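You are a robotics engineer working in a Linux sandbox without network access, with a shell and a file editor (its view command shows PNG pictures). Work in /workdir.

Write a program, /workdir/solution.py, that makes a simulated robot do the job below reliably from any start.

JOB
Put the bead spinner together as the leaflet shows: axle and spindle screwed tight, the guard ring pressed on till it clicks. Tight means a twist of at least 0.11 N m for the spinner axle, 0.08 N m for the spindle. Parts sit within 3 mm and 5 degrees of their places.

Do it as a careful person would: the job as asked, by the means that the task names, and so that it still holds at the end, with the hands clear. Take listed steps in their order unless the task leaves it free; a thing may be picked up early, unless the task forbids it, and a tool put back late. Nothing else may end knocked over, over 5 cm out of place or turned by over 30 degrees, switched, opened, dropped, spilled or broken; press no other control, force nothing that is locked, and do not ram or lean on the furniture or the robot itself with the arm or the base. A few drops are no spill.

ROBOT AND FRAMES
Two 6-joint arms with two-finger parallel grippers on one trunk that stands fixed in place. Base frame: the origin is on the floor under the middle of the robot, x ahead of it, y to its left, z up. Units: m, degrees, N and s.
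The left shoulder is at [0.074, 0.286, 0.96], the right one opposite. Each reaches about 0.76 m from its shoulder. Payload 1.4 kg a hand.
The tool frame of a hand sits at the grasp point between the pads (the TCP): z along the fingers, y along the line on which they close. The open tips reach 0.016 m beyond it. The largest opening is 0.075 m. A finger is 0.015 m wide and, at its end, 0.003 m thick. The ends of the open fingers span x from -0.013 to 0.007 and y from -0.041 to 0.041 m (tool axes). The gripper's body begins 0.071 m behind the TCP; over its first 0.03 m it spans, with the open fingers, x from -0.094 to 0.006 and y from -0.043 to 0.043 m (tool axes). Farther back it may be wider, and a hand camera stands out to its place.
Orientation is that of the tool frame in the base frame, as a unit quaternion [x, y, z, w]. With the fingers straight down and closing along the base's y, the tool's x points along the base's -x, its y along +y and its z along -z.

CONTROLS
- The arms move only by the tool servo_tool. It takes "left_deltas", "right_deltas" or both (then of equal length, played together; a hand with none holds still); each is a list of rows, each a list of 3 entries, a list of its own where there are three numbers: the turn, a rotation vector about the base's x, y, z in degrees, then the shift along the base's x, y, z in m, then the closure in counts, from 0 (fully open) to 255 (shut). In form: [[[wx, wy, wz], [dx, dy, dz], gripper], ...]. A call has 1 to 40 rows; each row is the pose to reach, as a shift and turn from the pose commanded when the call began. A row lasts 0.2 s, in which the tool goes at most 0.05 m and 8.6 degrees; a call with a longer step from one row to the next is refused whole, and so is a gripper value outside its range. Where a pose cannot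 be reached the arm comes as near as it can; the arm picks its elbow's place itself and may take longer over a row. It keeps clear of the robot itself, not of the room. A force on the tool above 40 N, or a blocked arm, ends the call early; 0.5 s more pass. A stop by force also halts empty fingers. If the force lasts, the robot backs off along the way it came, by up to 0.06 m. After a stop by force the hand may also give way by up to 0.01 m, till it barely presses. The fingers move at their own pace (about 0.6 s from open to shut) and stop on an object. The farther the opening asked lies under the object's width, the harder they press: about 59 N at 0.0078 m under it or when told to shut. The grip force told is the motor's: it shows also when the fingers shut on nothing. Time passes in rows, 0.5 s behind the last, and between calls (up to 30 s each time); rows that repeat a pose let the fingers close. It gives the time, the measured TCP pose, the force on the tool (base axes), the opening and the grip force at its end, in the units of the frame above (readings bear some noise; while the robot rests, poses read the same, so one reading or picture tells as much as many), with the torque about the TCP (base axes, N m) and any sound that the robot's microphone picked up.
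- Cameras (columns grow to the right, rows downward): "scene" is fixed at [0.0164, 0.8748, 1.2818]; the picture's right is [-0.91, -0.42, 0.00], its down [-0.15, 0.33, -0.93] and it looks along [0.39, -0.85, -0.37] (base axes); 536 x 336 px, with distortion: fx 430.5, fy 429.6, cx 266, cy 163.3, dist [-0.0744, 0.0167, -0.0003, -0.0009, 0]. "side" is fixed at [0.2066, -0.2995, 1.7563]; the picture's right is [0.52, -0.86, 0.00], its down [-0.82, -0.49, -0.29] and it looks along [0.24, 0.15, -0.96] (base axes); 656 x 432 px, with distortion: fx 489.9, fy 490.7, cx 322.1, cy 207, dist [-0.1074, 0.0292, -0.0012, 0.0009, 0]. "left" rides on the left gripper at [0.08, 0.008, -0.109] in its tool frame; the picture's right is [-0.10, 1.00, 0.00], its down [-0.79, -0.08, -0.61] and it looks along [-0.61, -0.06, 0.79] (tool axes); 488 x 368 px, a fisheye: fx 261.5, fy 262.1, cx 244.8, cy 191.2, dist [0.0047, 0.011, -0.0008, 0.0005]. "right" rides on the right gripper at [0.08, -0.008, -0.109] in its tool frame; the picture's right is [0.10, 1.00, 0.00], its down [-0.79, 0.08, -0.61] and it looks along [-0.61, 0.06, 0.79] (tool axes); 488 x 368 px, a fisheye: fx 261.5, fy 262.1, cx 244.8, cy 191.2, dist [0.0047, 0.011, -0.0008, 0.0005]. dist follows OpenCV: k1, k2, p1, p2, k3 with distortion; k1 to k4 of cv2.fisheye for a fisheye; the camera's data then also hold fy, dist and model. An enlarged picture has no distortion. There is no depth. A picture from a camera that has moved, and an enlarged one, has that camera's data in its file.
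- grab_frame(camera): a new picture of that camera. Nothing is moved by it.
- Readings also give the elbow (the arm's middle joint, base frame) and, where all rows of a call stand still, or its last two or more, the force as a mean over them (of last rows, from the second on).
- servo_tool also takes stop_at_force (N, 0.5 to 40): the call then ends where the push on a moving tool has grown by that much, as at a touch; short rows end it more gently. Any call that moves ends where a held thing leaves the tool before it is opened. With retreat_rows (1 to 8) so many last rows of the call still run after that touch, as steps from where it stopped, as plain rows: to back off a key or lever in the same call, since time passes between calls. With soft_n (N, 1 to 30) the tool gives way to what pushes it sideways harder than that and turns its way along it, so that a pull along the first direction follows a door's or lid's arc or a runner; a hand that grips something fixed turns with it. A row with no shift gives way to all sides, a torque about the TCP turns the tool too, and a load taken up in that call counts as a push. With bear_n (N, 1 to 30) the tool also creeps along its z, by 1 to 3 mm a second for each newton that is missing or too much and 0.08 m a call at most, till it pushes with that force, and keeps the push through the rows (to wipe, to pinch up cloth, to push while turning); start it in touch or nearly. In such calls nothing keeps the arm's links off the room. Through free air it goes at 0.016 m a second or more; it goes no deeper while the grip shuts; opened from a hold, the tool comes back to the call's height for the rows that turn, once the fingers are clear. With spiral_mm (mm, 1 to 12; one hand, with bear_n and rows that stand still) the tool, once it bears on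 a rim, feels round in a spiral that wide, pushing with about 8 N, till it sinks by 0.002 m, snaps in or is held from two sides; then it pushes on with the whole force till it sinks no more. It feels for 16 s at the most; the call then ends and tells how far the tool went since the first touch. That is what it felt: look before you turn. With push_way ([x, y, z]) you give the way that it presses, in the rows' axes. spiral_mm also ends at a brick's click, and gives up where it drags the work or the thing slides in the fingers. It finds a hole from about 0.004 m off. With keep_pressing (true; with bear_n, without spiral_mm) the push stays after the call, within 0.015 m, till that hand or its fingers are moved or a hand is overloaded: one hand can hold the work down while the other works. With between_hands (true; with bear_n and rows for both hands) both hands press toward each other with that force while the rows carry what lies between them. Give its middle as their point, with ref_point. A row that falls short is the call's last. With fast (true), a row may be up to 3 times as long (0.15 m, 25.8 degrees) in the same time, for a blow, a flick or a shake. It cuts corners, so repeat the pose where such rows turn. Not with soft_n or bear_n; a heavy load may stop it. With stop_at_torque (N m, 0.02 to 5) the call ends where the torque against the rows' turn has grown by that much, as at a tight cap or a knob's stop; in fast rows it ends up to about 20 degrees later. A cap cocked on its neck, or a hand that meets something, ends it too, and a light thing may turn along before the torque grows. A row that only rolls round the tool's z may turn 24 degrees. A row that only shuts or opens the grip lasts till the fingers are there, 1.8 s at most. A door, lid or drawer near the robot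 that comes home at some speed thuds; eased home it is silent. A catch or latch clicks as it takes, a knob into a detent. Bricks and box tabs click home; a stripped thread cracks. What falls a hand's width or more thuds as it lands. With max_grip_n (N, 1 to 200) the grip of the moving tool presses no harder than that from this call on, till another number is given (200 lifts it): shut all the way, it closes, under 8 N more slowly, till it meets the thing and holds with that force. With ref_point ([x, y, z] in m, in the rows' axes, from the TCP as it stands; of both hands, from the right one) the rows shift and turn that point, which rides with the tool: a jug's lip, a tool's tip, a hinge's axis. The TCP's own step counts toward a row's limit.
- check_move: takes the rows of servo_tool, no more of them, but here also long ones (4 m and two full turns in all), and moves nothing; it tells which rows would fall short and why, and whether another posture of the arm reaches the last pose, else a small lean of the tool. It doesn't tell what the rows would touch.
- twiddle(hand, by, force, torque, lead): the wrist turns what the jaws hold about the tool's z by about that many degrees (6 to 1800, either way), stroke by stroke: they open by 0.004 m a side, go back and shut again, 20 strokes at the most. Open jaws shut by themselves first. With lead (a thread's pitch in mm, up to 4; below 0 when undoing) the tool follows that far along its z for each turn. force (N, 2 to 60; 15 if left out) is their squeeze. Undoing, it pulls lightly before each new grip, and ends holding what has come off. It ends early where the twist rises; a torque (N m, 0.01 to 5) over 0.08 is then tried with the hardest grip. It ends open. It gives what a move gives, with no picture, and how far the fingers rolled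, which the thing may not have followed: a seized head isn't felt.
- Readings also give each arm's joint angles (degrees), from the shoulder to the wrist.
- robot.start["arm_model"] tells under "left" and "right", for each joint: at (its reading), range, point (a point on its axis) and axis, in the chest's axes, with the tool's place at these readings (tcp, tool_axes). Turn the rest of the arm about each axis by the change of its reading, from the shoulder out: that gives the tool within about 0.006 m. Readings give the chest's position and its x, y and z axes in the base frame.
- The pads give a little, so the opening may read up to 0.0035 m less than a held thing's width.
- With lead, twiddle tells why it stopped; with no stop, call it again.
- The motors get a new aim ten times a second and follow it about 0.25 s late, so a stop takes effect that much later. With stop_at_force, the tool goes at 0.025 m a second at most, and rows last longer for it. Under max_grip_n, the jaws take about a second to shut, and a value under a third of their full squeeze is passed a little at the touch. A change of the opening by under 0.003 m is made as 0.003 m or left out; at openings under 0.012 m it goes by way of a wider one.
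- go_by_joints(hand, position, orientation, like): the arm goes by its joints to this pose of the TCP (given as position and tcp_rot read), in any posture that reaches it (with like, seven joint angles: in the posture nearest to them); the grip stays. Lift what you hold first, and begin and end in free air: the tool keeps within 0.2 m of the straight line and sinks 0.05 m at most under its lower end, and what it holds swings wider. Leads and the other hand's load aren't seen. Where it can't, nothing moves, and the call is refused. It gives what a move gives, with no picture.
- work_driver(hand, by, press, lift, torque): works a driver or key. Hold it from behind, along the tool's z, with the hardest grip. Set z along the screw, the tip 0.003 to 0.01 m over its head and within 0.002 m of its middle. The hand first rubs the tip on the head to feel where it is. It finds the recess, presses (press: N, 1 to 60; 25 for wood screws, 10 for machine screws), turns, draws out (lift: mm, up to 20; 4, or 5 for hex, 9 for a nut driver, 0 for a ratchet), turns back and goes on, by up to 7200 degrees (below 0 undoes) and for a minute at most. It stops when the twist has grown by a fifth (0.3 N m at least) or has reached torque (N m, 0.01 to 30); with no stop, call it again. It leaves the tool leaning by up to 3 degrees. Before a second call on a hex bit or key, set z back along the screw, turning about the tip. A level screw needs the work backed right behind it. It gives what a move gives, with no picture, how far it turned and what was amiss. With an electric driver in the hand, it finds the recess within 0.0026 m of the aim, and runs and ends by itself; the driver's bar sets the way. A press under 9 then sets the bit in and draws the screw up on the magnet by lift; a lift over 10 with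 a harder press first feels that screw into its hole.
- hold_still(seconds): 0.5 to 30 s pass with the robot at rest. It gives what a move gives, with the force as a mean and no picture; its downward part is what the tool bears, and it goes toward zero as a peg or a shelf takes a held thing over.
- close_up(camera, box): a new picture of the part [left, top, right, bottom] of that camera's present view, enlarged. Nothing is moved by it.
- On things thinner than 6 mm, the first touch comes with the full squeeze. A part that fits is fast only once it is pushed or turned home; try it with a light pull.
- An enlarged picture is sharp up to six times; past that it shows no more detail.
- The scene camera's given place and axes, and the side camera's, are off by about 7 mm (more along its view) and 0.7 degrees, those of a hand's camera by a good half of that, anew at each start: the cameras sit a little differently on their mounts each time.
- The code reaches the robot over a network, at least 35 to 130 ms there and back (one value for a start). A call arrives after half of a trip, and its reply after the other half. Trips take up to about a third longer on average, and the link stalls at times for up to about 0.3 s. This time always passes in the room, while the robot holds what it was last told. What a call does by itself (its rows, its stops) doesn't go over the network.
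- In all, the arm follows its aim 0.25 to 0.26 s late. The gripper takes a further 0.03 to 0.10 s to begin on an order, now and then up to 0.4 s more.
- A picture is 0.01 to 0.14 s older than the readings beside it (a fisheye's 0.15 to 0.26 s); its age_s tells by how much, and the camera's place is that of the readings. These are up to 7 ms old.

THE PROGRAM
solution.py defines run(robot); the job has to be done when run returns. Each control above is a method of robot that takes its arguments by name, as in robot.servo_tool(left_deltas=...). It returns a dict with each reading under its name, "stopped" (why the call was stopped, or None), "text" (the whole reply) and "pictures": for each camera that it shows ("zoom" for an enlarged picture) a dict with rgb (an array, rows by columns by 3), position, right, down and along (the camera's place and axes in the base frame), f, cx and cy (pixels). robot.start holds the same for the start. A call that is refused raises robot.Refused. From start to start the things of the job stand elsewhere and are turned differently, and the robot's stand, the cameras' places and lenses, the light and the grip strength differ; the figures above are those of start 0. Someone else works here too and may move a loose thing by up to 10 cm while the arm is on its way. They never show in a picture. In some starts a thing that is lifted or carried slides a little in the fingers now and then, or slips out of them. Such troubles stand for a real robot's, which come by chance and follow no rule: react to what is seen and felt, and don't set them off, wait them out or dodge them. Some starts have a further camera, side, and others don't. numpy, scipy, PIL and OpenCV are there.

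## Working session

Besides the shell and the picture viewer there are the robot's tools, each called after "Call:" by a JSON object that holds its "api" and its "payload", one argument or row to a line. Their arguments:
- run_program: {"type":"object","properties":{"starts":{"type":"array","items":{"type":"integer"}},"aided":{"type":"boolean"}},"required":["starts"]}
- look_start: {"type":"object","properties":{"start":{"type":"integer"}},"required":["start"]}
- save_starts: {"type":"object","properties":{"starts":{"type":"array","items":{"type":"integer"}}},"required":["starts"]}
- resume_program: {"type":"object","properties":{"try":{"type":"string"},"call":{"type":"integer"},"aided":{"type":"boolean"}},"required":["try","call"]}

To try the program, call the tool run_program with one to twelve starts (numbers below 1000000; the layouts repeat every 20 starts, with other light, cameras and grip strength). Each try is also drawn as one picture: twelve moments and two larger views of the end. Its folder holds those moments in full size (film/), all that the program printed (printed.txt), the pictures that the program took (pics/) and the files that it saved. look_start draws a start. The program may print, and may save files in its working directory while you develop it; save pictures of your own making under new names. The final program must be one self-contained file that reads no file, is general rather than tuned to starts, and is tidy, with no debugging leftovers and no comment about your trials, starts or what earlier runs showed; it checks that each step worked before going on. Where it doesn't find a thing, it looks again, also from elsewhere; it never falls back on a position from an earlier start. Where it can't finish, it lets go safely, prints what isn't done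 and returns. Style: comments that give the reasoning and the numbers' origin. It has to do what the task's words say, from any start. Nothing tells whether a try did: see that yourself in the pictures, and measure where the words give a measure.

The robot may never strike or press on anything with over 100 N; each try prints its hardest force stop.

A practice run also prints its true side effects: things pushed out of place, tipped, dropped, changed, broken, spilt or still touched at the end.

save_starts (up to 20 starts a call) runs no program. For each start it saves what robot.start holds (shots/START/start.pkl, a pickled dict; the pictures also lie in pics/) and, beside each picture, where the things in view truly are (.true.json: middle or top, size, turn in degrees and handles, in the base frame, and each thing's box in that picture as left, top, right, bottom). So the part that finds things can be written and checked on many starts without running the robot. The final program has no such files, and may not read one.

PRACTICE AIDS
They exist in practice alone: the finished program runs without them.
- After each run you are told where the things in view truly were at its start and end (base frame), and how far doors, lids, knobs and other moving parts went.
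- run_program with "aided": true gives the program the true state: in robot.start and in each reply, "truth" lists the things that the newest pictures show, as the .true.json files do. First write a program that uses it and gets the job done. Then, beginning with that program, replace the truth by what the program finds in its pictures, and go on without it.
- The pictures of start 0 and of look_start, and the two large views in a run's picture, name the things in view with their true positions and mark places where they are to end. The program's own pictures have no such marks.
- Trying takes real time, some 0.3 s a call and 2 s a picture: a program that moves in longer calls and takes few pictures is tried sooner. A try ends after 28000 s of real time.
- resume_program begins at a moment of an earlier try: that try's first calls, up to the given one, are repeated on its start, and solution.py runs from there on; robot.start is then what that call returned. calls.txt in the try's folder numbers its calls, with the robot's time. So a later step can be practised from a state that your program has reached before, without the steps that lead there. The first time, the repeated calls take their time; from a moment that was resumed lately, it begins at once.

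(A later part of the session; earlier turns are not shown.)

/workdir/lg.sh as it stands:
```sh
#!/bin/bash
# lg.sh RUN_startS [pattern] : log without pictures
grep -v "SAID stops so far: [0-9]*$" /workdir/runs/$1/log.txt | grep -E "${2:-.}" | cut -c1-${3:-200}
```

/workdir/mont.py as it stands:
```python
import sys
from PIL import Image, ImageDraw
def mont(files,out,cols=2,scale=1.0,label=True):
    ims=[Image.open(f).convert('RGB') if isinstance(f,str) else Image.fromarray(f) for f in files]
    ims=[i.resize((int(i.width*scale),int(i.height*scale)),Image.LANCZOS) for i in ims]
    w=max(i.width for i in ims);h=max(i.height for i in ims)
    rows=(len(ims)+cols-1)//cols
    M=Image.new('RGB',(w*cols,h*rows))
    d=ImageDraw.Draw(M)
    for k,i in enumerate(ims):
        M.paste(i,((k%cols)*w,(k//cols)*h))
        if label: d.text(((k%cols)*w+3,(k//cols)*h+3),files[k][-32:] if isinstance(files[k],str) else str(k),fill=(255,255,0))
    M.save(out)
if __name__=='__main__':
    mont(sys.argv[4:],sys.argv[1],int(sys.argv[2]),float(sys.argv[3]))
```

```bash
cd /workdir; for r in 047_start12 047_start6 047_start1 047_start2 047_start3 049_start4 049_start5 049_start11 049_start9 051_start9 051_start13 051_start15 051_start16 051_start18 051_start14; do echo == $r; awk '/STEP 6/,/STEP 7/' runs/$r/log.txt | grep -E "AT |press|TROUBLE|CONFIRMED" | cut -c1-170; done
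```

```text
== 047_start12
 253  481.4 AT bowl left hd 39 lean 45 room 49 miss [ 0.7 -0.   0.6]
 269  501.1 press 1.5 short [-2.   1.5 -3. ]
 270  504.1 press 1.5 short [-1.1 -0.2  0.4]
 274  507.8 CONFIRMED bowl T:r bowl [0.567, 0.063] y123 t0 z0.774 T:r foot [0.564, 0.04] y-97 t0 z0.74
 274  507.8 STEP 7 press the guard ring on
== 047_start6
 258  541.6 AT bowl right hd 49 lean 25 room 68 miss [ 0.2  0.2 -0.4]
 274  563.7 press 1.5 short [-2.  -0.2  1. ]
 275  566.8 press 1.5 short [-1.5 -0.4  1.4]
 279  570.7 CONFIRMED bowl T:r bowl [0.398, -0.079] y80 t0 z0.774 T:r foot [0.398, -0.102] y-90 t0 z0.74
 279  570.7 STEP 7 press the guard ring on
== 047_start1
 236  494.6 AT bowl left hd -39 lean 45 room 59 miss [ 0.  -0.8 -0.8]
 247  510.7 press 1.5 short [-1.6  1.8 -4.5]
 248  513.9 press 1.5 short [-1.2  1.6 -2.2]
 252  517.8 CONFIRMED bowl T:r bowl [0.501, -0.011] y110 t0 z0.774 T:r foot [0.5, -0.035] y-92 t0 z0.74
 252  517.8 STEP 7 press the guard ring on
== 047_start2
 272  549.5 AT bowl left hd 19 lean 25 room 62 miss [ 0.8  0.6 -0.3]
 286  569.8 press 1.5 short [-1.3  0.1  1.3]
 287  572.8 press 1.5 short [-1.1 -0.3  2.3]
 291  576.5 CONFIRMED bowl T:r bowl [0.358, -0.013] y30 t0 z0.774 T:r foot [0.364, -0.036] y-75 t0 z0.74
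 291  576.5 STEP 7 press the guard ring on
== 047_start3
 272  547.4 AT bowl right hd 39 lean 35 room 64 miss [ 0.6 -0.2 -0.5]
 283  562.8 press 1.5 short [-0.4  0.3 -1.4]
 284  565.8 press 1.5 short [ 0.4 -0.2 -0. ]
 288  569.3 CONFIRMED bowl T:r bowl [0.442, -0.118] y109 t0 z0.774 T:r foot [0.442, -0.141] y-90 t0 z0.74
 288  569.3 STEP 7 press the guard ring on
== 049_start4
 294  597.2 AT bowl left hd -19 lean 45 room 72 miss [ 0.3  0.1 -0.1]
 310  616.2 press 1.5 short [0.4 1.7 2.3]
 311  619.2 press 1.5 short [0.8 1.3 4.9]
 315  622.8 CONFIRMED bowl T:r bowl [0.53, -0.075] y62 t0 z0.774 T:r foot [0.527, -0.098] y-98 t0 z0.74
 315  622.8 STEP 7 press the guard ring on
== 049_start5
 256  475.4 AT bowl left hd -49 lean 45 room 65 miss [ 0.2  0.7 -0.1]
 269  491.1 press 1.5 short [-1.7  1.1 -3.9]
 270  494.5 press 1.5 short [-1.1 -0.4 -0.8]
 274  498.2 CONFIRMED bowl T:r bowl [0.506, -0.049] y85 t0 z0.774 T:r foot [0.504, -0.071] y-94 t0 z0.74
 274  498.2 STEP 7 press the guard ring on
== 049_start11
 284  588.7 AT bowl left hd -79 lean 35 room 57 miss [ 0.1 -0.9  0.8]
 298  609.5 press 1.5 short [-0.1  1.6 -1.8]
 299  612.7 press 1.5 short [0.8 0.4 0.4]
 303  616.6 CONFIRMED bowl T:r bowl [0.408, -0.037] y-43 t0 z0.774 T:r foot [0.41, -0.059] y-85 t0 z0.74
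 303  616.6 STEP 7 press the guard ring on
== 049_start9
 277  525.1 AT bowl left hd -39 lean 35 room 66 miss [-0.7 -0.3 -0.8]
 292  543.1 press 1.5 short [-2.   1.7 -2.9]
 293  546.0 press 1.5 short [-0.6  1.5 -0.1]
 297  549.7 CONFIRMED bowl T:r bowl [0.487, 0.088] y96 t0 z0.774 T:r foot [0.485, 0.065] y-94 t0 z0.74
 297  549.7 STEP 7 press the guard ring on
== 051_start9
 307  571.2 AT bowl left hd 29 lean 35 room 66 miss [-0.1  0.   0.6]
 320  588.0 press 1.5 short [-1.8  1.1 -1. ]
 321  591.1 press 1.5 short [-1.2  0.7  0.1]
 325  594.8 CONFIRMED bowl T:r bowl [0.491, 0.083] y47 t0 z0.774 T:r foot [0.491, 0.059] y-93 t0 z0.74
 325  594.8 STEP 7 press the guard ring on
== 051_start13
 361  701.5 AT bowl left hd -49 lean 45 room 65 miss [0.3 0.4 0.4]
 376  720.8 press 1.5 short [-0.3  1.4  0.1]
 377  723.8 press 1.5 short [-0.   1.8 -0.8]
 381  727.6 CONFIRMED bowl T:r bowl [0.496, -0.046] y103 t0 z0.774 T:r foot [0.496, -0.069] y-93 t0 z0.74
 381  727.6 STEP 7 press the guard ring on
== 051_start15
 274  529.9 AT bowl left hd -49 lean 45 room 62 miss [-0.6  0.8 -0.8]
 290  549.7 press 1.5 short [-1.4  1.7 -2.7]
 291  553.0 press 1.5 short [-1.5  0.7  1.6]
 295  556.8 CONFIRMED bowl T:r bowl [0.551, -0.015] y101 t0 z0.774 T:r foot [0.552, -0.039] y-88 t0 z0.74
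 295  556.8 STEP 7 press the guard ring on
== 051_start16
 262  569.2 AT bowl left hd 39 lean 25 room 59 miss [-0.3 -0.5 -1.1]
 276  590.1 press 1.5 short [-1.8  1.4 -2.4]
 277  593.3 press 1.5 short [-1.4  1.1 -0.5]
 281  597.2 CONFIRMED bowl T:r bowl [0.417, 0.072] y20 t0 z0.774 T:r foot [0.416, 0.048] y-91 t0 z0.74
 281  597.2 STEP 7 press the guard ring on
== 051_start18
 286  556.2 AT bowl left hd -39 lean 25 room 64 miss [0.1 0.1 0.8]
 300  575.5 press 1.5 short [ 1.4 -0.1  5.5]
 312  590.6 press 1.5 short [ 1.7 -0.5  6.8]
 324  605.4 press 1.5 short [-0.8  0.3  3.5]
 325  608.4 press 1.5 short [-2.4  0.2 -0. ]
 329  612.2 CONFIRMED bowl T:r bowl [0.475, 0.082] y111 t0 z0.774 T:r foot [0.474, 0.059] y-94 t0 z0.74
 329  612.2 STEP 7 press the guard ring on
== 051_start14
 268  539.7 AT bowl left hd -49 lean 45 room 63 miss [-1.4  0.8 -0.1]
 281  558.0 press 1.5 short [ 1.  -1.4  3.9]
 282  561.0 press 1.5 short [ 12.  -10.5  23.8]
 286  565.1 TROUBLE the bowl is not where it should be [('set_bowl', 1822), ('mount', 1713), ('leave', 1719), ('new', 2082), ('confirm', 1670), ('lose', 1491)]
 304  616.4 TROUBLE the bowl is not where it should be [('set_bowl', 1822), ('mount', 1706), ('holder_of', 1692), ('fetch', 1556), ('take', 1494), ('new', 2082), ('approa
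 324  678.6 TROUBLE stopped in row 2 (right hand): the arm was blocked (hand on something outside); the commanded pose is now the measured one [('set_bowl', 1822), ('moun
 345  740.8 TROUBLE the bowl is not where it should be [('set_bowl', 1822), ('mount', 1706), ('holder_of', 1692), ('fetch', 1556), ('take', 1494), ('new', 2082), ('approa
 365  805.6 TROUBLE the bowl is not where it should be [('set_bowl', 1822), ('mount', 1706), ('holder_of', 1692), ('fetch', 1556), ('take', 1494), ('new', 2082), ('approa
 384  865.0 TROUBLE the bowl is not where it should be [('set_bowl', 1822), ('mount', 1706), ('holder_of', 1692), ('fetch', 1556), ('take', 1494), ('new', 2082), ('approa
```

```bash
cd /workdir; grep -n "CORNER\|^PAD\|FINGER_\|^TIP" src/a_geometry.py src/b_vision.py | head; ./lg.sh 051_start13 . 170 | awk '/STEP 1/,/STEP 2/' | tail -75
```

```text
src/a_geometry.py:157:TIP, FINGER_EDGE = 0.016, 0.007
src/a_geometry.py:158:FINGER_Z = np.array([-0.062, -0.048, -0.040, -0.022, TIP])
src/a_geometry.py:159:FINGER_SWEEP = np.array([-0.097, -0.097, -0.065, -0.040, -0.006])
src/a_geometry.py:160:FINGER_BACK = np.array([0.030, 0.024, 0.020, 0.011, 0.003])
src/a_geometry.py:162:PAD = np.array([0, 0, 0.01])                  # where the pads mostly touch
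src/a_geometry.py:163:CORNER = np.array([0.007, 0, 0.0153])         # the lowest point of leaning fingers
src/a_geometry.py:169:    finger = ((z < TIP + margin) & (x < FINGER_EDGE + margin) & (y > -margin)
src/a_geometry.py:170:              & (x > np.interp(z - margin, FINGER_Z, FINGER_SWEEP))
src/a_geometry.py:171:              & (y < np.interp(z, FINGER_Z, FINGER_BACK) + margin))
src/a_geometry.py:172:    return np.where(z > FINGER_Z[0], finger, (x < FINGER_EDGE + margin) & (y < 0.04))
  29   89.3 AT axle right hd 2 lean 10 room 53 miss [-0.5 -0.  -0.8]
  30   91.1 shut right 0.0251
  34  101.1 press 1 short [-0.  -0.8 -0. ]
  39  111.5 INSPECTED axle [ 402.4 -308.3  750.1] -84 104 T:r axle [0.411, -0.302] y-151 t105 z0.726
  43  119.9   o009 r AXLE 0.57/191 s1.2 [ 0.4  0.5 -3.3 -0.2 -0.  -0.7]
  45  121.5   o010 r AXLE 0.60/206 s1.6 [-2.5  1.7 -1.4  0.1 -0.   2.7]
  46  123.5 AT axle right hd -84 lean 5 room 43 miss [-0.7  0.6 -1.4]
  47  125.3 shut right 0.0247
  51  132.5 press 1 short [-1.7 -0.8 -2.6]
  54  136.0 INSPECTED axle [ 388.2 -302.4  750.1] -92 104 T:r axle [0.396, -0.297] y-159 t105 z0.726
  58  140.9   o011 r AXLE 0.63/202 s1.7 [-2.6  0.1 -4.6 -0.2 -0.   2.3]
  60  142.5   o012 r AXLE 0.69/217 s0.7 [-0.4  1.8 -0.4  0.  -0.   0.5]
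  61  144.6 AT axle right hd -92 lean 19 room 45 miss [ 0.9 -0.  -0.2]
  62  146.5 shut right 0.0065
  64  148.9   o013 r AXLE 0.82/154 s1.1 [ 0.4  1.1  0.6 -1.2 -0.1  0.1]
  66  155.9   o014 r sight 0.92/198 s2.2 [-0.3  1.5  0.2 -0.2  0.3 -1.1]
  67  155.9   o015 r AXLE 0.81/154 s0.7 [-0.3  0.  -0.1 -0.1 -0.4  0. ]
  71  159.4   o016 r FOOT 0.96/99 s1.5 [ 0.1  0.8  0.9 -0.2  0.3 -0.5]
  72  159.4   o017 r AXLE 0.81/154 s0.4 [-0.  -0.2  0.2 -0.1 -0.1 -0. ]
  75  162.0   o018 r FOOT 0.96/119 s1.5 [-0.9 -0.1  1.2  0.1 -0.  -0.1]
  77  164.7 press 1.5 short [-0.5  0.2 -0.7]
  83  174.3   o019 r AXLE 0.64/159 s0.8 [ 1.2 -3.7  1.4 -0.2 -0.2  0. ]
  85  176.0   o020 r AXLE 0.71/213 s0.4 [-0.4  0.5 -0.1 -0.  -0.3 -0. ]
  86  178.1 AT axle right hd 0 lean 35 room 70 miss [-0.5 -0.3 -0.1]
  87  179.8 shut right 0.0065
  89  182.2   o021 r AXLE 0.77/157 s0.8 [ 0.9  0.5 -1.   0.3 -1.  -0. ]
  91  185.0   o022 r sight 0.96/223 s2.9 [-1.4 -0.5 -0.1 -0.1 -0.7 -0.6]
  92  185.0   o023 r AXLE 0.77/159 s0.4 [-0.   0.2 -0.   0.5 -0.  -0. ]
  94  186.4   o024 r FOOT 0.93/111 s1.5 [ 0.6  0.4  0.1 -0.1  0.7 -0.2]
  95  186.4   o025 r AXLE 0.75/158 s0.5 [ 0.2 -0.3 -0.  -0.6 -0.4 -0. ]
 100  190.8   o026 r FOOT 0.98/112 s3.2 [ 2.7 -1.3  0.4  0.2 -0.3 -0.4]
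 105  196.5 press 1.5 short [ 0.3  0.4 -0. ]
 108  200.0   o027 r sight 0.84/150 s1.6 [ 0.1  0.4 -0.1 -0.1  0.  -0.3]
 109  200.0   o028 r AXLE 0.72/194 s1.2 [ 0.6  0.9 -0.9 -0.   0.8  0. ]
 109  200.0 CONFIRMED axle T:r axle [0.512, -0.051] y-123 t0 z0.756 T:r foot [0.512, -0.074] y-91 t0 z0.74
 113  207.5   o029 r AXLE 0.70/172 s0.9 [-1.3  3.3 -2.   0.1  0.3  0. ]
 115  209.2   o030 r AXLE 0.71/211 s1.1 [-1.6  2.   0.7 -0.   0.3 -0. ]
 116  211.2 AT axle right hd 89 lean 20 room 33 miss [0.1 0.5 0. ]
 136  369.1   o031 r sight 0.96/137 s4.6 [-6.6  7.3 -0.1  0.1  0.1 -3.6]
 137  369.1   o032 r AXLE 0.63/170 s0.7 [-0.6  0.2 -1.2 -0.1 -0.1  0. ]
 137  369.1 CONFIRMED axle T:r axle [0.506, -0.045] y-115 t0 z0.752 T:r foot [0.505, -0.068] y-94 t0 z0.74
 141  375.1   o033 r AXLE 0.63/137 s1.8 [-3.4  4.5 -4.4 -0.2 -0.2 -0. ]
 143  376.9   o034 r AXLE 0.65/164 s1.2 [ 0.1  1.5  0.8 -0.8 -0.4 -0. ]
 147  381.9 AT axle right hd 99 lean 10 room 24 miss [-1.4 -1.5 -1.6]
 151  386.1 twist 4 0.01 T:r axle [0.506, -0.045] y-115 t0 z0.752 T:r foot [0.505, -0.068] y-94 t0 z0.74
 152  387.6 shut right 0.0
 152  387.6 TROUBLE the fingers missed the axle [('screw_in_axle', 1802), ('tighten', 1754)]
 161  400.9   o035 r AXLE 0.58/139 s1.0 [ 3.3 -2.2 -1.7  0.2  0.4  0. ]
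 165  404.5   o036 r AXLE 0.62/214 s1.0 [-1.  -0.3  1.   0.2  0.5 -0. ]
 168  408.5 AT axle right hd 29 lean 10 room 23 miss [-0.1  0.3 -0.2]
 172  412.7 twist 4 0.01 T:r axle [0.506, -0.048] y-111 t0 z0.752 T:r foot [0.505, -0.071] y-94 t0 z0.74
 173  414.1 shut right 0.0239
 174  415.6 twist 1 0.11 T:r axle [0.506, -0.046] y-111 t0 z0.752 T:r foot [0.504, -0.069] y-94 t0 z0.74
 175  416.6 twist 1 0.2 T:r axle [0.506, -0.046] y-115 t0 z0.752 T:r foot [0.504, -0.069] y-94 t0 z0.74
 178  419.8 twist 4 0.17 T:r axle [0.506, -0.046] y-115 t0 z0.752 T:r foot [0.504, -0.069] y-94 t0 z0.74
 179  420.8 twist 1 0.18 T:r axle [0.506, -0.046] y-119 t0 z0.752 T:r foot [0.504, -0.069] y-94 t0 z0.74
 180  420.8   o037 r sight 0.98/224 s1.3 [ 1.8 -2.9 -0.   0.1  0.  -0.4]
 181  422.4 twist 1 0.2 T:r axle [0.506, -0.046] y-123 t0 z0.752 T:r foot [0.504, -0.069] y-94 t0 z0.74
 184  425.6 twist 4 0.19 T:r axle [0.506, -0.046] y-123 t0 z0.752 T:r foot [0.504, -0.069] y-94 t0 z0.74
 185  426.6 twist 1 0.27 T:r axle [0.506, -0.046] y-127 t0 z0.752 T:r foot [0.504, -0.069] y-94 t0 z0.74
 188  429.8 twist 4 0.24 T:r axle [0.506, -0.046] y-127 t0 z0.752 T:r foot [0.504, -0.069] y-94 t0 z0.74
 189  431.1 SAID stopped in row 2 (right hand): the held thing left the tool; the commanded pose is now the measured one
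 189  431.1 TROUBLE stopped in row 2 (right hand): the held thing left the tool; the commanded pose is now the measured one [('screw_in_axle', 1802), ('tighten', 1756), (
 196  443.7   o038 r AXLE 0.64/174 s1.5 [-10.    3.    0.2   0.    0.1   0. ]
 199  446.3   o039 r AXLE 0.65/212 s1.1 [-1.6  2.6  0.3 -0.2  0.2 -0. ]
 202  450.4 AT axle right hd 89 lean 20 room 37 miss [-0.1  0.   0.7]
 206  454.6 twist 4 0.02 T:r axle [0.5, -0.046] y-125 t0 z0.752 T:r foot [0.499, -0.069] y-92 t0 z0.74
 207  455.9 shut right 0.0243
 208  457.5 twist 1 0.3 T:r axle [0.497, -0.046] y-126 t0 z0.752 T:r foot [0.496, -0.069] y-93 t0 z0.74
 211  460.7 twist 4 0.29 T:r axle [0.497, -0.046] y-126 t0 z0.752 T:r foot [0.496, -0.069] y-93 t0 z0.74
 215  466.1   o040 r sight 0.93/145 s1.9 [-10.6   3.5  -0.   -0.1  -0.1   1.5]
 216  466.1   o041 r AXLE 0.67/213 s0.5 [-0.7  0.5 -0.7 -0.1 -0.1  0. ]
 216  466.1 CONFIRMED axle T:r axle [0.497, -0.046] y-126 t0 z0.752 T:r foot [0.496, -0.069] y-93 t0 z0.74
 216  466.1 DUMP 2
 216  466.1 STEP 2 slide the first bearing on
```

```bash
cd /workdir; cat src/a_geometry.py | sed -n 1,172p
```

```text
import functools
import itertools

import cv2
import numpy as np
from scipy.ndimage import distance_transform_edt
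from scipy.spatial import cKDTree
from scipy.spatial.transform import Rotation

MM = 0.001
TABLE = 0.74                      # height of the table top
X, Y, Z = np.eye(3)


class Trouble(Exception):
    """A step could not be done or did not pass its check."""


# ---------------------------------------------------------------- poses

def unit(v):
    return v / (np.linalg.norm(v, axis=-1, keepdims=True) + 1e-12)


def ramp(x, low, high):
    return np.clip((x - low) / (high - low), 0, 1)


def wrap(degrees):
    return (degrees + 180) % 360 - 180


def rot(axis, degrees):
    x, y, z = unit(np.asarray(axis, float))
    k = np.array([[0, -z, y], [z, 0, -x], [-y, x, 0]])
    a = np.radians(degrees)
    return np.eye(3) + np.sin(a) * k + (1 - np.cos(a)) * k @ k


def rot_by(vector):
    """The turn of a rotation vector in degrees."""
    return rot(vector, np.linalg.norm(vector))


def turn_of(r):
    """The rotation vector, in degrees, of a turn."""
    return Rotation.from_matrix(r).as_rotvec(degrees=True)


def swing(a, b):
    """The least turn that takes direction a to direction b."""
    axis = np.cross(a, b)
    return rot(axis + 1e-9 * X, np.degrees(np.arctan2(np.linalg.norm(axis), np.dot(a, b))))


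def angle(a, b):
    return np.degrees(np.arccos(np.clip(unit(a) @ unit(b), -1, 1)))


def bearing_of(v):
    return np.degrees(np.arctan2(v[1], v[0]))


def pose(p=(0, 0, 0), r=np.eye(3)):
    t = np.eye(4)
    t[:3, :3], t[:3, 3] = r, p
    return t


def inv(t):
    return pose(-t[:3, :3].T @ t[:3, 3], t[:3, :3].T)


def carry(t, points):
    return np.asarray(points) @ t[:3, :3].T + t[:3, 3]


def shifted(t, by):
    return pose(t[:3, 3] + by, t[:3, :3])


def raised(t, height):
    return shifted(t, height * Z)


def turned(t, r, about):
    return pose(about + r @ (t[:3, 3] - about), r @ t[:3, :3])


def difference(a, b):
    """Shift (m) and turn (degrees) from pose a to pose b."""
    return np.r_[b[:3, 3] - a[:3, 3], turn_of(b[:3, :3] @ a[:3, :3].T)]


def moved(t, d):
    return pose(t[:3, 3] + d[:3], rot_by(d[3:]) @ t[:3, :3])


def leaning(heading, lean):
    """Tool axes with the closing line level. The fingers lean from straight down toward the
    heading; the camera is behind them and gets lower as the lean grows."""
    return rot(Z, heading) @ rot(Y, -lean) @ np.diag([-1.0, 1.0, -1.0])


# ---------------------------------------------------------------- the arms

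# Link lengths and joint ranges as robot.start["arm_model"] gives them, without its fixed joint.
ARM_BASE = {"left": np.array([0.06, 0.3, 0.96]), "right": np.array([0.06, -0.3, 0.96])}
ARM_SIGN = {"left": -1, "right": 1}
SHOULDER, UPPER_ARM, FOREARM, WRIST_LINK = 0.02, 0.264, np.array([0.245, 0, 0.06]), 0.074
WRIST_TO_TCP = np.array([0.044, 0, 0.1663])
# The elbow's own range begins at 2; near there the arm is straight and cannot be steered.
JOINT_RANGE = np.array([[-148, 173], [-88, 118], [20, 175], [-88, 88], [2, 178], [-118, 118]])


def joints_for(side, t):
    """Joint angles for a tool pose, or None where it is beyond the arm's length."""
    s, r = ARM_SIGN[side], t[:3, :3]
    wrist = t[:3, 3] - r @ WRIST_TO_TCP - ARM_BASE[side]
    yaw = bearing_of(wrist)
    r = rot(Z, -yaw) @ r
    across = np.degrees(np.arcsin(np.clip(r[1, 2], -1, 1)))
    pitch = np.arctan2(-r[0, 2], -r[2, 2])
    roll = bearing_of((rot(Y, np.degrees(pitch)) @ rot(X, across) @ leaning(0, 0)).T @ r[:, 0])
    out = np.hypot(*wrist[:2]) - SHOULDER + WRIST_LINK * np.sin(pitch)
    up = wrist[2] + WRIST_LINK * np.cos(pitch)
    span, fore = np.hypot(out, up), np.linalg.norm(FOREARM)
    if not 0.1 < span < UPPER_ARM + fore:
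        return None
    shoulder = np.degrees(np.arctan2(out, up) - np.arccos(
        (UPPER_ARM ** 2 + span ** 2 - fore ** 2) / (2 * UPPER_ARM * span)))
    elbow = np.degrees(np.arctan2(FOREARM[2], FOREARM[0]) + np.arccos(
        (span ** 2 - UPPER_ARM ** 2 - fore ** 2) / (2 * UPPER_ARM * fore)))
    return np.array([s * yaw, shoulder, elbow, np.degrees(pitch) + 180 - shoulder - elbow,
                     90 - s * across, s * roll])


def chain(side, q):
    """The tool pose at these joint angles, and the places of elbow and the two wrist joints."""
    s = ARM_SIGN[side]
    yaw, pitch = rot(Z, s * q[0]), rot(Y, q[1] + q[2] + q[3] - 180)
    links = np.cumsum([SHOULDER * X + rot(Y, q[1]) @ (UPPER_ARM * Z),
                       rot(Y, q[1] + q[2] - 90) @ FOREARM, pitch @ (-WRIST_LINK * Z)], axis=0)
    links = links @ yaw.T + ARM_BASE[side]
    r = yaw @ pitch @ rot(X, s * (90 - q[4])) @ leaning(0, 0) @ rot(Z, s * q[5])
    return pose(links[2] + r @ WRIST_TO_TCP, r), links


def joint_room(side, t):
    """Degrees left to the nearest joint limit at a tool pose; below 0 it is out of reach."""
    q = joints_for(side, t)
    return -90.0 if q is None else min((q - JOINT_RANGE[:, 0]).min(), (JOINT_RANGE[:, 1] - q).min())


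# The finger plate in the tool frame: one edge is straight along z, the other sweeps back
# toward the gripper's body. Its back thickens from the thin end to the root.
TIP, FINGER_EDGE = 0.016, 0.007
FINGER_Z = np.array([-0.062, -0.048, -0.040, -0.022, TIP])
FINGER_SWEEP = np.array([-0.097, -0.097, -0.065, -0.040, -0.006])
FINGER_BACK = np.array([0.030, 0.024, 0.020, 0.011, 0.003])
WIDEST = 0.075
PAD = np.array([0, 0, 0.01])                  # where the pads mostly touch
CORNER = np.array([0.007, 0, 0.0153])         # the lowest point of leaning fingers


def in_gripper(p, opening, margin):
    """Whether points (tool frame) lie in the fingers or the body, grown by the margin."""
    x, y, z = p[..., 0], np.abs(p[..., 1]) - opening / 2, p[..., 2]
    finger = ((z < TIP + margin) & (x < FINGER_EDGE + margin) & (y > -margin)
              & (x > np.interp(z - margin, FINGER_Z, FINGER_SWEEP))
              & (y < np.interp(z, FINGER_Z, FINGER_BACK) + margin))
    return np.where(z > FINGER_Z[0], finger, (x < FINGER_EDGE + margin) & (y < 0.04))
```

```bash
cd /workdir; for r in runs/04[79]_* runs/051_*; do echo == $r; awk '/STEP 1/,/STEP 2/' $r/log.txt | grep -E -B3 "twist 4 -?0.0" | grep -E "AXLE|AT " | head -3| cut -c1-120; done; sed -n '/^class Fit/,$p' src/b_vision.py
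```

```text
== runs/047_start1
 116  334.2   o029 r AXLE 0.66/176 s1.0 [-3.2  1.   2.2 -0.3  0.1  0. ]
 118  336.0   o030 r AXLE 0.69/213 s0.5 [-0.7  1.   0.2 -0.1  0.2  0. ]
 119  338.1 AT axle right hd 49 lean 20 room 38 miss [ 0.4 -0.1  1.1]
== runs/047_start12
 128  328.3   o033 l AXLE 0.63/169 s0.7 [ 0.5  4.8 -0.2 -0.2  0.1 -0. ]
 130  329.8   o034 l AXLE 0.59/210 s1.3 [ 1.1  2.8  0.1 -0.2 -0.8  0. ]
 131  331.8 AT axle left hd -9 lean 30 room 47 miss [-0.1  0.7 -0.1]
== runs/047_start2
 119  325.8   o031 r AXLE 0.58/145 s0.5 [-1.   0.8 -1.2 -0.  -0.1  0. ]
 122  328.4   o032 r AXLE 0.68/193 s0.5 [-1.1  0.8  0.2 -0.  -0.2  0. ]
 124  331.4 AT axle right hd 79 lean 10 room 49 miss [ 0.3  0.5 -0. ]
== runs/047_start3
 127  349.1   o031 r AXLE 0.62/180 s0.5 [-0.1  2.8 -0.3 -0.2 -0.1 -0. ]
 130  351.7   o032 r AXLE 0.70/213 s0.8 [-0.9  1.9  0.4 -0.1 -0.1  0. ]
 132  354.7 AT axle right hd 69 lean 10 room 47 miss [-0.4 -0.3 -0.2]
== runs/047_start4
 104  303.2   o029 r AXLE 0.62/176 s0.4 [-0.7  0.9  0.8  0.2  0.1 -0. ]
 106  304.8   o030 r AXLE 0.67/213 s0.3 [-0.2 -0.4  0.2  0.2  0.1  0. ]
 107  306.8 AT axle right hd 39 lean 20 room 39 miss [-0.5  0.1 -1.9]
== runs/047_start6
 123  343.5   o031 r AXLE 0.66/140 s0.6 [-1.3  1.  -1.3 -0.1  0.1 -0. ]
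 125  345.2   o032 r AXLE 0.67/211 s1.3 [-1.4 -0.1  1.4 -0.3  0.2 -0. ]
 127  348.4 AT axle right hd 69 lean 10 room 50 miss [ 0.4 -0.4 -0.2]
== runs/049_start10
== runs/049_start11
 144  385.2   o035 r AXLE 0.60/177 s0.4 [-1.9 -0.3  0.8 -0.   0.  -0. ]
 146  386.9   o036 r AXLE 0.63/213 s0.6 [-0.5 -0.4  0.7 -0.   0.1  0. ]
 147  389.0 AT axle right hd 69 lean 10 room 45 miss [-0.3 -0.1 -0.5]
== runs/049_start4
 152  419.8   o039 r AXLE 0.62/171 s0.5 [-1.   1.4  0.6  0.3  0.2  0. ]
 155  422.4   o040 r AXLE 0.67/212 s0.8 [-0.1  0.2  0.6  0.5  0.3  0. ]
 156  424.3 AT axle right hd 29 lean 20 room 41 miss [1.  0.5 0.5]
== runs/049_start5
 109  305.5   o029 r AXLE 0.62/176 s1.2 [-5.2  3.4 -0.6  0.5 -0.5 -0. ]
 113  308.9   o030 r AXLE 0.67/213 s1.2 [-1.5  2.7  0.5  0.3 -0.5  0. ]
 115  311.9 AT axle right hd 99 lean 20 room 29 miss [0.7 0.1 1.3]
== runs/049_start8
== runs/049_start9
 113  316.5   o029 l AXLE 0.58/182 s0.7 [ 1.7  4.1  0.7  0.1  0.1 -0. ]
 115  318.1   o030 l AXLE 0.66/213 s1.2 [0.6 2.  1.2 0.1 0.2 0. ]
 116  320.1 AT axle left hd 9 lean 10 room 35 miss [-0.1 -0.   1. ]
== runs/051_start13
 141  375.1   o033 r AXLE 0.63/137 s1.8 [-3.4  4.5 -4.4 -0.2 -0.2 -0. ]
 143  376.9   o034 r AXLE 0.65/164 s1.2 [ 0.1  1.5  0.8 -0.8 -0.4 -0. ]
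 147  381.9 AT axle right hd 99 lean 10 room 24 miss [-1.4 -1.5 -1.6]
== runs/051_start14
 113  324.0   o029 r AXLE 0.59/182 s1.0 [-1.6  3.9  1.8  0.2  0.5 -0. ]
 115  325.7   o030 r AXLE 0.60/214 s1.2 [-0.6  0.5 -1.2  0.4  0.5  0. ]
 117  328.9 AT axle right hd 59 lean 10 room 28 miss [ 0.3 -0.4  0.5]
== runs/051_start15
 136  334.5   o035 r AXLE 0.71/171 s0.4 [-2.1  1.1  0.1  0.  -0.2  0. ]
 138  336.2   o036 r AXLE 0.74/211 s1.0 [-1.5  1.8 -0.6  0.1 -0.  -0. ]
 139  338.3 AT axle right hd 49 lean 30 room 43 miss [-0.1 -0.3 -1.1]
== runs/051_start16
 126  365.1   o031 l AXLE 0.49/142 s0.6 [-0.4  2.3 -1.2  0.1  0.2 -0. ]
 128  366.8   o032 l AXLE 0.62/213 s0.7 [-0.2  1.2  0.4  0.   0.5 -0. ]
 130  369.9 AT axle left hd 9 lean 10 room 46 miss [-0.5 -0.7 -0.1]
== runs/051_start18
 138  362.4   o033 l AXLE 0.57/171 s1.1 [ 0.   5.7 -0.9 -0.1  0.7  0. ]
 140  364.1   o034 l AXLE 0.67/206 s0.9 [ 0.3  0.1 -0.  -0.3  0.8 -0. ]
 141  366.1 AT axle left hd 9 lean 10 room 38 miss [ 0.5  0.  -0.3]
== runs/051_start9
 163  372.4   o039 l AXLE 0.57/178 s0.6 [ 3.4  2.3  0.3 -0.1  0.1 -0. ]
 165  374.0   o040 l AXLE 0.61/212 s1.0 [-0.2  0.1  1.1  0.1  0.3  0. ]
 166  376.0 AT axle left hd 9 lean 10 room 34 miss [-0.3  0.2 -2.2]
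class Fit:
    """The pose at which a shape's outline lies on the edges of a picture.

    It begins at a guess whose spread (m and degrees, as a covariance) tells how far off it may
    be. Support is the share of the outline that met an edge; surprise is how far from the guess
    it ends, in spreads."""

    def __init__(self, view, shape, guess, spread, covers=()):
        self.view, self.shape, self.guess, self.covers = view, shape, guess, covers
        self.pose, self.support, self.count = guess, 0.0, 0
        self.prior, self.information = np.linalg.inv(spread), np.zeros((6, 6))
        self.pixel = pixel = view.pixel_size(carry(guess, shape.middle))
        self.step = max(4 * pixel, shape.size / 70)
        shift, turn = np.sqrt(np.diag(spread)).reshape(2, 3).max(1)
        reach = np.clip(2.5 * shift / pixel, 6, 120)
        span = np.clip(max(reach / 2, np.radians(turn) * shape.size / pixel), 6, 30)
        if reach > 12:
            self.slide(reach)
        for span in (span, span, max(5, span / 2)):
            self.search(int(span))
        for span in (4, 3, 3):
            self.refine(span)
        off = difference(guess, self.pose)
        self.surprise = np.sqrt(off @ self.prior @ off)

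    def outline(self):
        """The visible outline: points, their pixels, outward normals there, and colours."""
        eye, r = self.view.camera[:3, 3], self.pose[:3, :3]
        p, along, out, colours = self.shape.outline(carry(inv(self.pose), eye), self.step)
        p = carry(self.pose, p)
        seen = self.view.shows(p)
        for shape, place in self.covers:
            seen &= ~shape.hides(carry(inv(place), p), carry(inv(place), eye))
        p, along, out = p[seen], along[seen] @ r.T, out[seen] @ r.T
        uv = self.view.pixels(p)
        normal = unit(self.view.pixels(p + 1e-5 * along) - uv)[:, ::-1] * [1, -1]
        normal *= np.sign(((self.view.pixels(p + 1e-5 * out) - uv) * normal).sum(1))[:, None]
        return p, uv, normal, colours[seen]

    def slopes(self, p, uv, normal):
        """How far each outline point moves outward, in pixels, as the pose changes."""
        slope = np.stack([((self.view.pixels(p + 1e-5 * e) - uv) * normal).sum(1) * 1e5
                          for e in np.eye(3)], 1)
        return np.c_[slope, np.cross(p - self.pose[:3, 3], slope) * np.pi / 180]

    def contrast(self, uv, normal, colours, gap):
        """How well places look like an edge with the part's colour inside and another outside."""
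        inner = sample(self.view.features, uv - gap * normal[:, None])
        outer = sample(self.view.features, uv + gap * normal[:, None])
        strength = np.linalg.norm(inner - outer, axis=2)
        strength /= np.hypot(strength, 0.25)
        for colour in set(colours):
            rows = colours == colour
            strength[rows] *= likeness(inner[rows], colour) * (1 - 0.5 * likeness(outer[rows], colour))
        return strength

    def slide(self, reach):
        """Try the outline all over the part of the picture where it may be."""
        p, uv, normal, colours = self.outline()
        if len(p) < 8:
            return
        pitch = max(1.5, reach / 20)
        line_of = np.arange(-reach, reach + 0.1, pitch)
        shifts = np.stack(np.meshgrid(line_of, line_of), -1).reshape(-1, 2)
        score = self.contrast(uv[:, None] + shifts, normal, colours, pitch + 1)
        score = score.mean(0) * (1 - 0.2 * (shifts ** 2).sum(1) / reach ** 2)
        # The likeliest change of the pose that brings about the best shift in the picture.
        middle = p.mean(0)
        slope = self.slopes(np.array([middle] * 2), self.view.pixels(middle), np.eye(2))
        self.pose = moved(self.pose, np.linalg.solve(self.prior + slope.T @ slope,
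                                                     slope.T @ shifts[score.argmax()]))

    def search(self, span):
        """Draw many small sets of edges near the outline, and keep the pose of the set that
        the rest of the outline agrees with best."""
        p, uv, normal, colours = self.outline()
        if len(p) < 8:
            return
        s = np.arange(-span, span + 1.0)
        profile = self.contrast(uv[:, None] + normal[:, None] * s[:, None], normal, colours, 2)
        peaks = profile * (profile >= cv2.dilate(profile, np.ones((1, 5))))
        chance = peaks.ravel().astype(float) ** 3 + 1e-12
        point, offset = np.divmod(np.random.default_rng(0).choice(
            chance.size, (600, 7), p=chance / chance.sum()), len(s))
        slope, off = self.slopes(p, uv, normal), difference(self.guess, self.pose)
        rows = slope[point].transpose(0, 2, 1)
        steps = np.linalg.solve(rows @ slope[point] + self.prior,
                                rows @ s[offset][..., None] - (self.prior @ off)[:, None])[..., 0]
        steps[0] = 0
        near = np.pad(cv2.GaussianBlur(peaks, (7, 1), 1.3), ((0, 0), (1, 1))) / 0.31
        met = near[np.arange(len(p)), np.clip(np.round(steps @ slope.T) + span + 1, 0,
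                                              len(s) + 1).astype(int)]
        doubt = (((steps + off) @ self.prior) * (steps + off)).sum(1)
        self.pose = moved(self.pose, steps[(met.mean(1) - 0.002 * doubt).argmax()])

    def edges(self, uv, normal, colours, span):
        """For each outline point, the distance along its normal to the best edge, if any."""
        s = np.arange(-span, span + 0.1, 0.5)
        strength = self.contrast(uv[:, None] + normal[:, None] * s[:, None], normal, colours, 2)
        best = (strength * (1 - 0.4 * (s / span) ** 2)).argmax(1)
        # Ratios of colours pull an edge toward its darker side, so it is placed by the plain values.
        s = s[best, None] + np.arange(-2.5, 2.6, 0.5)
        at = uv[:, None] + normal[:, None] * s[..., None]
        slope = ((sample(self.view.rgb, at + 0.75 * normal[:, None])
                  - sample(self.view.rgb, at - 0.75 * normal[:, None])) ** 2).sum(2) ** 2 + 1e-9
        return (slope * s).sum(1) / slope.sum(1), strength[np.arange(len(uv)), best] > 0.12

    def refine(self, span):
        p, uv, normal, colours = self.outline()
        self.count, self.support = len(p), 0.0
        if len(p) < 8:
            return
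        gap, found = self.edges(uv, normal, colours, span)
        slope = self.slopes(p, uv, normal)
        off, step = difference(self.guess, self.pose), np.zeros(6)
        # Edges are good to half a pixel and the shapes to 0.12 mm. Neighbours share their errors,
        # so the whole outline counts as 50 measurements.
        worth = 50 / max(50, len(p)) / (0.5 ** 2 + (0.12 * MM / self.pixel) ** 2)
        for scale in (span, span / 2, span / 3, span / 4, span / 4):
            weight = worth * found / (1 + ((gap - slope @ step) / scale) ** 2) ** 2
            self.information = slope.T @ (weight[:, None] * slope)
            step = np.linalg.solve(self.information + self.prior,
                                   slope.T @ (weight * gap) - self.prior @ off)
        self.pose = moved(self.pose, step)
        self.support = np.mean(found & (np.abs(gap - slope @ step) < 1.3))


def spread(shift, turn, axes=np.eye(3), lever=np.zeros(3)):
    """The covariance of a pose that is so far off (m, degrees) along and about these axes. The
    lever runs from the point that it turns about to its origin."""
    both = np.kron(np.eye(2), axes)
    both[:3, 3:] = np.cross(axes.T, lever).T * np.pi / 180
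    return both @ np.diag(np.r_[np.broadcast_to(shift, 3), np.broadcast_to(turn, 3)] ** 2) @ both.T
```

```bash
cd /workdir; cat ov.sh; ./ov.sh 051_start13 c 4 1 33 34 35 36
```

```text
#!/bin/bash
# ov.sh run out cols scale idx...
cd /workdir; d=$(ls -d runs/$1* | head -1); o=$2; c=$3; s=$4; shift 4
python mont.py v/$o.png $c $s $(for i in "$@"; do printf "$d/o%03d.jpg " $i; done) >/dev/null
```

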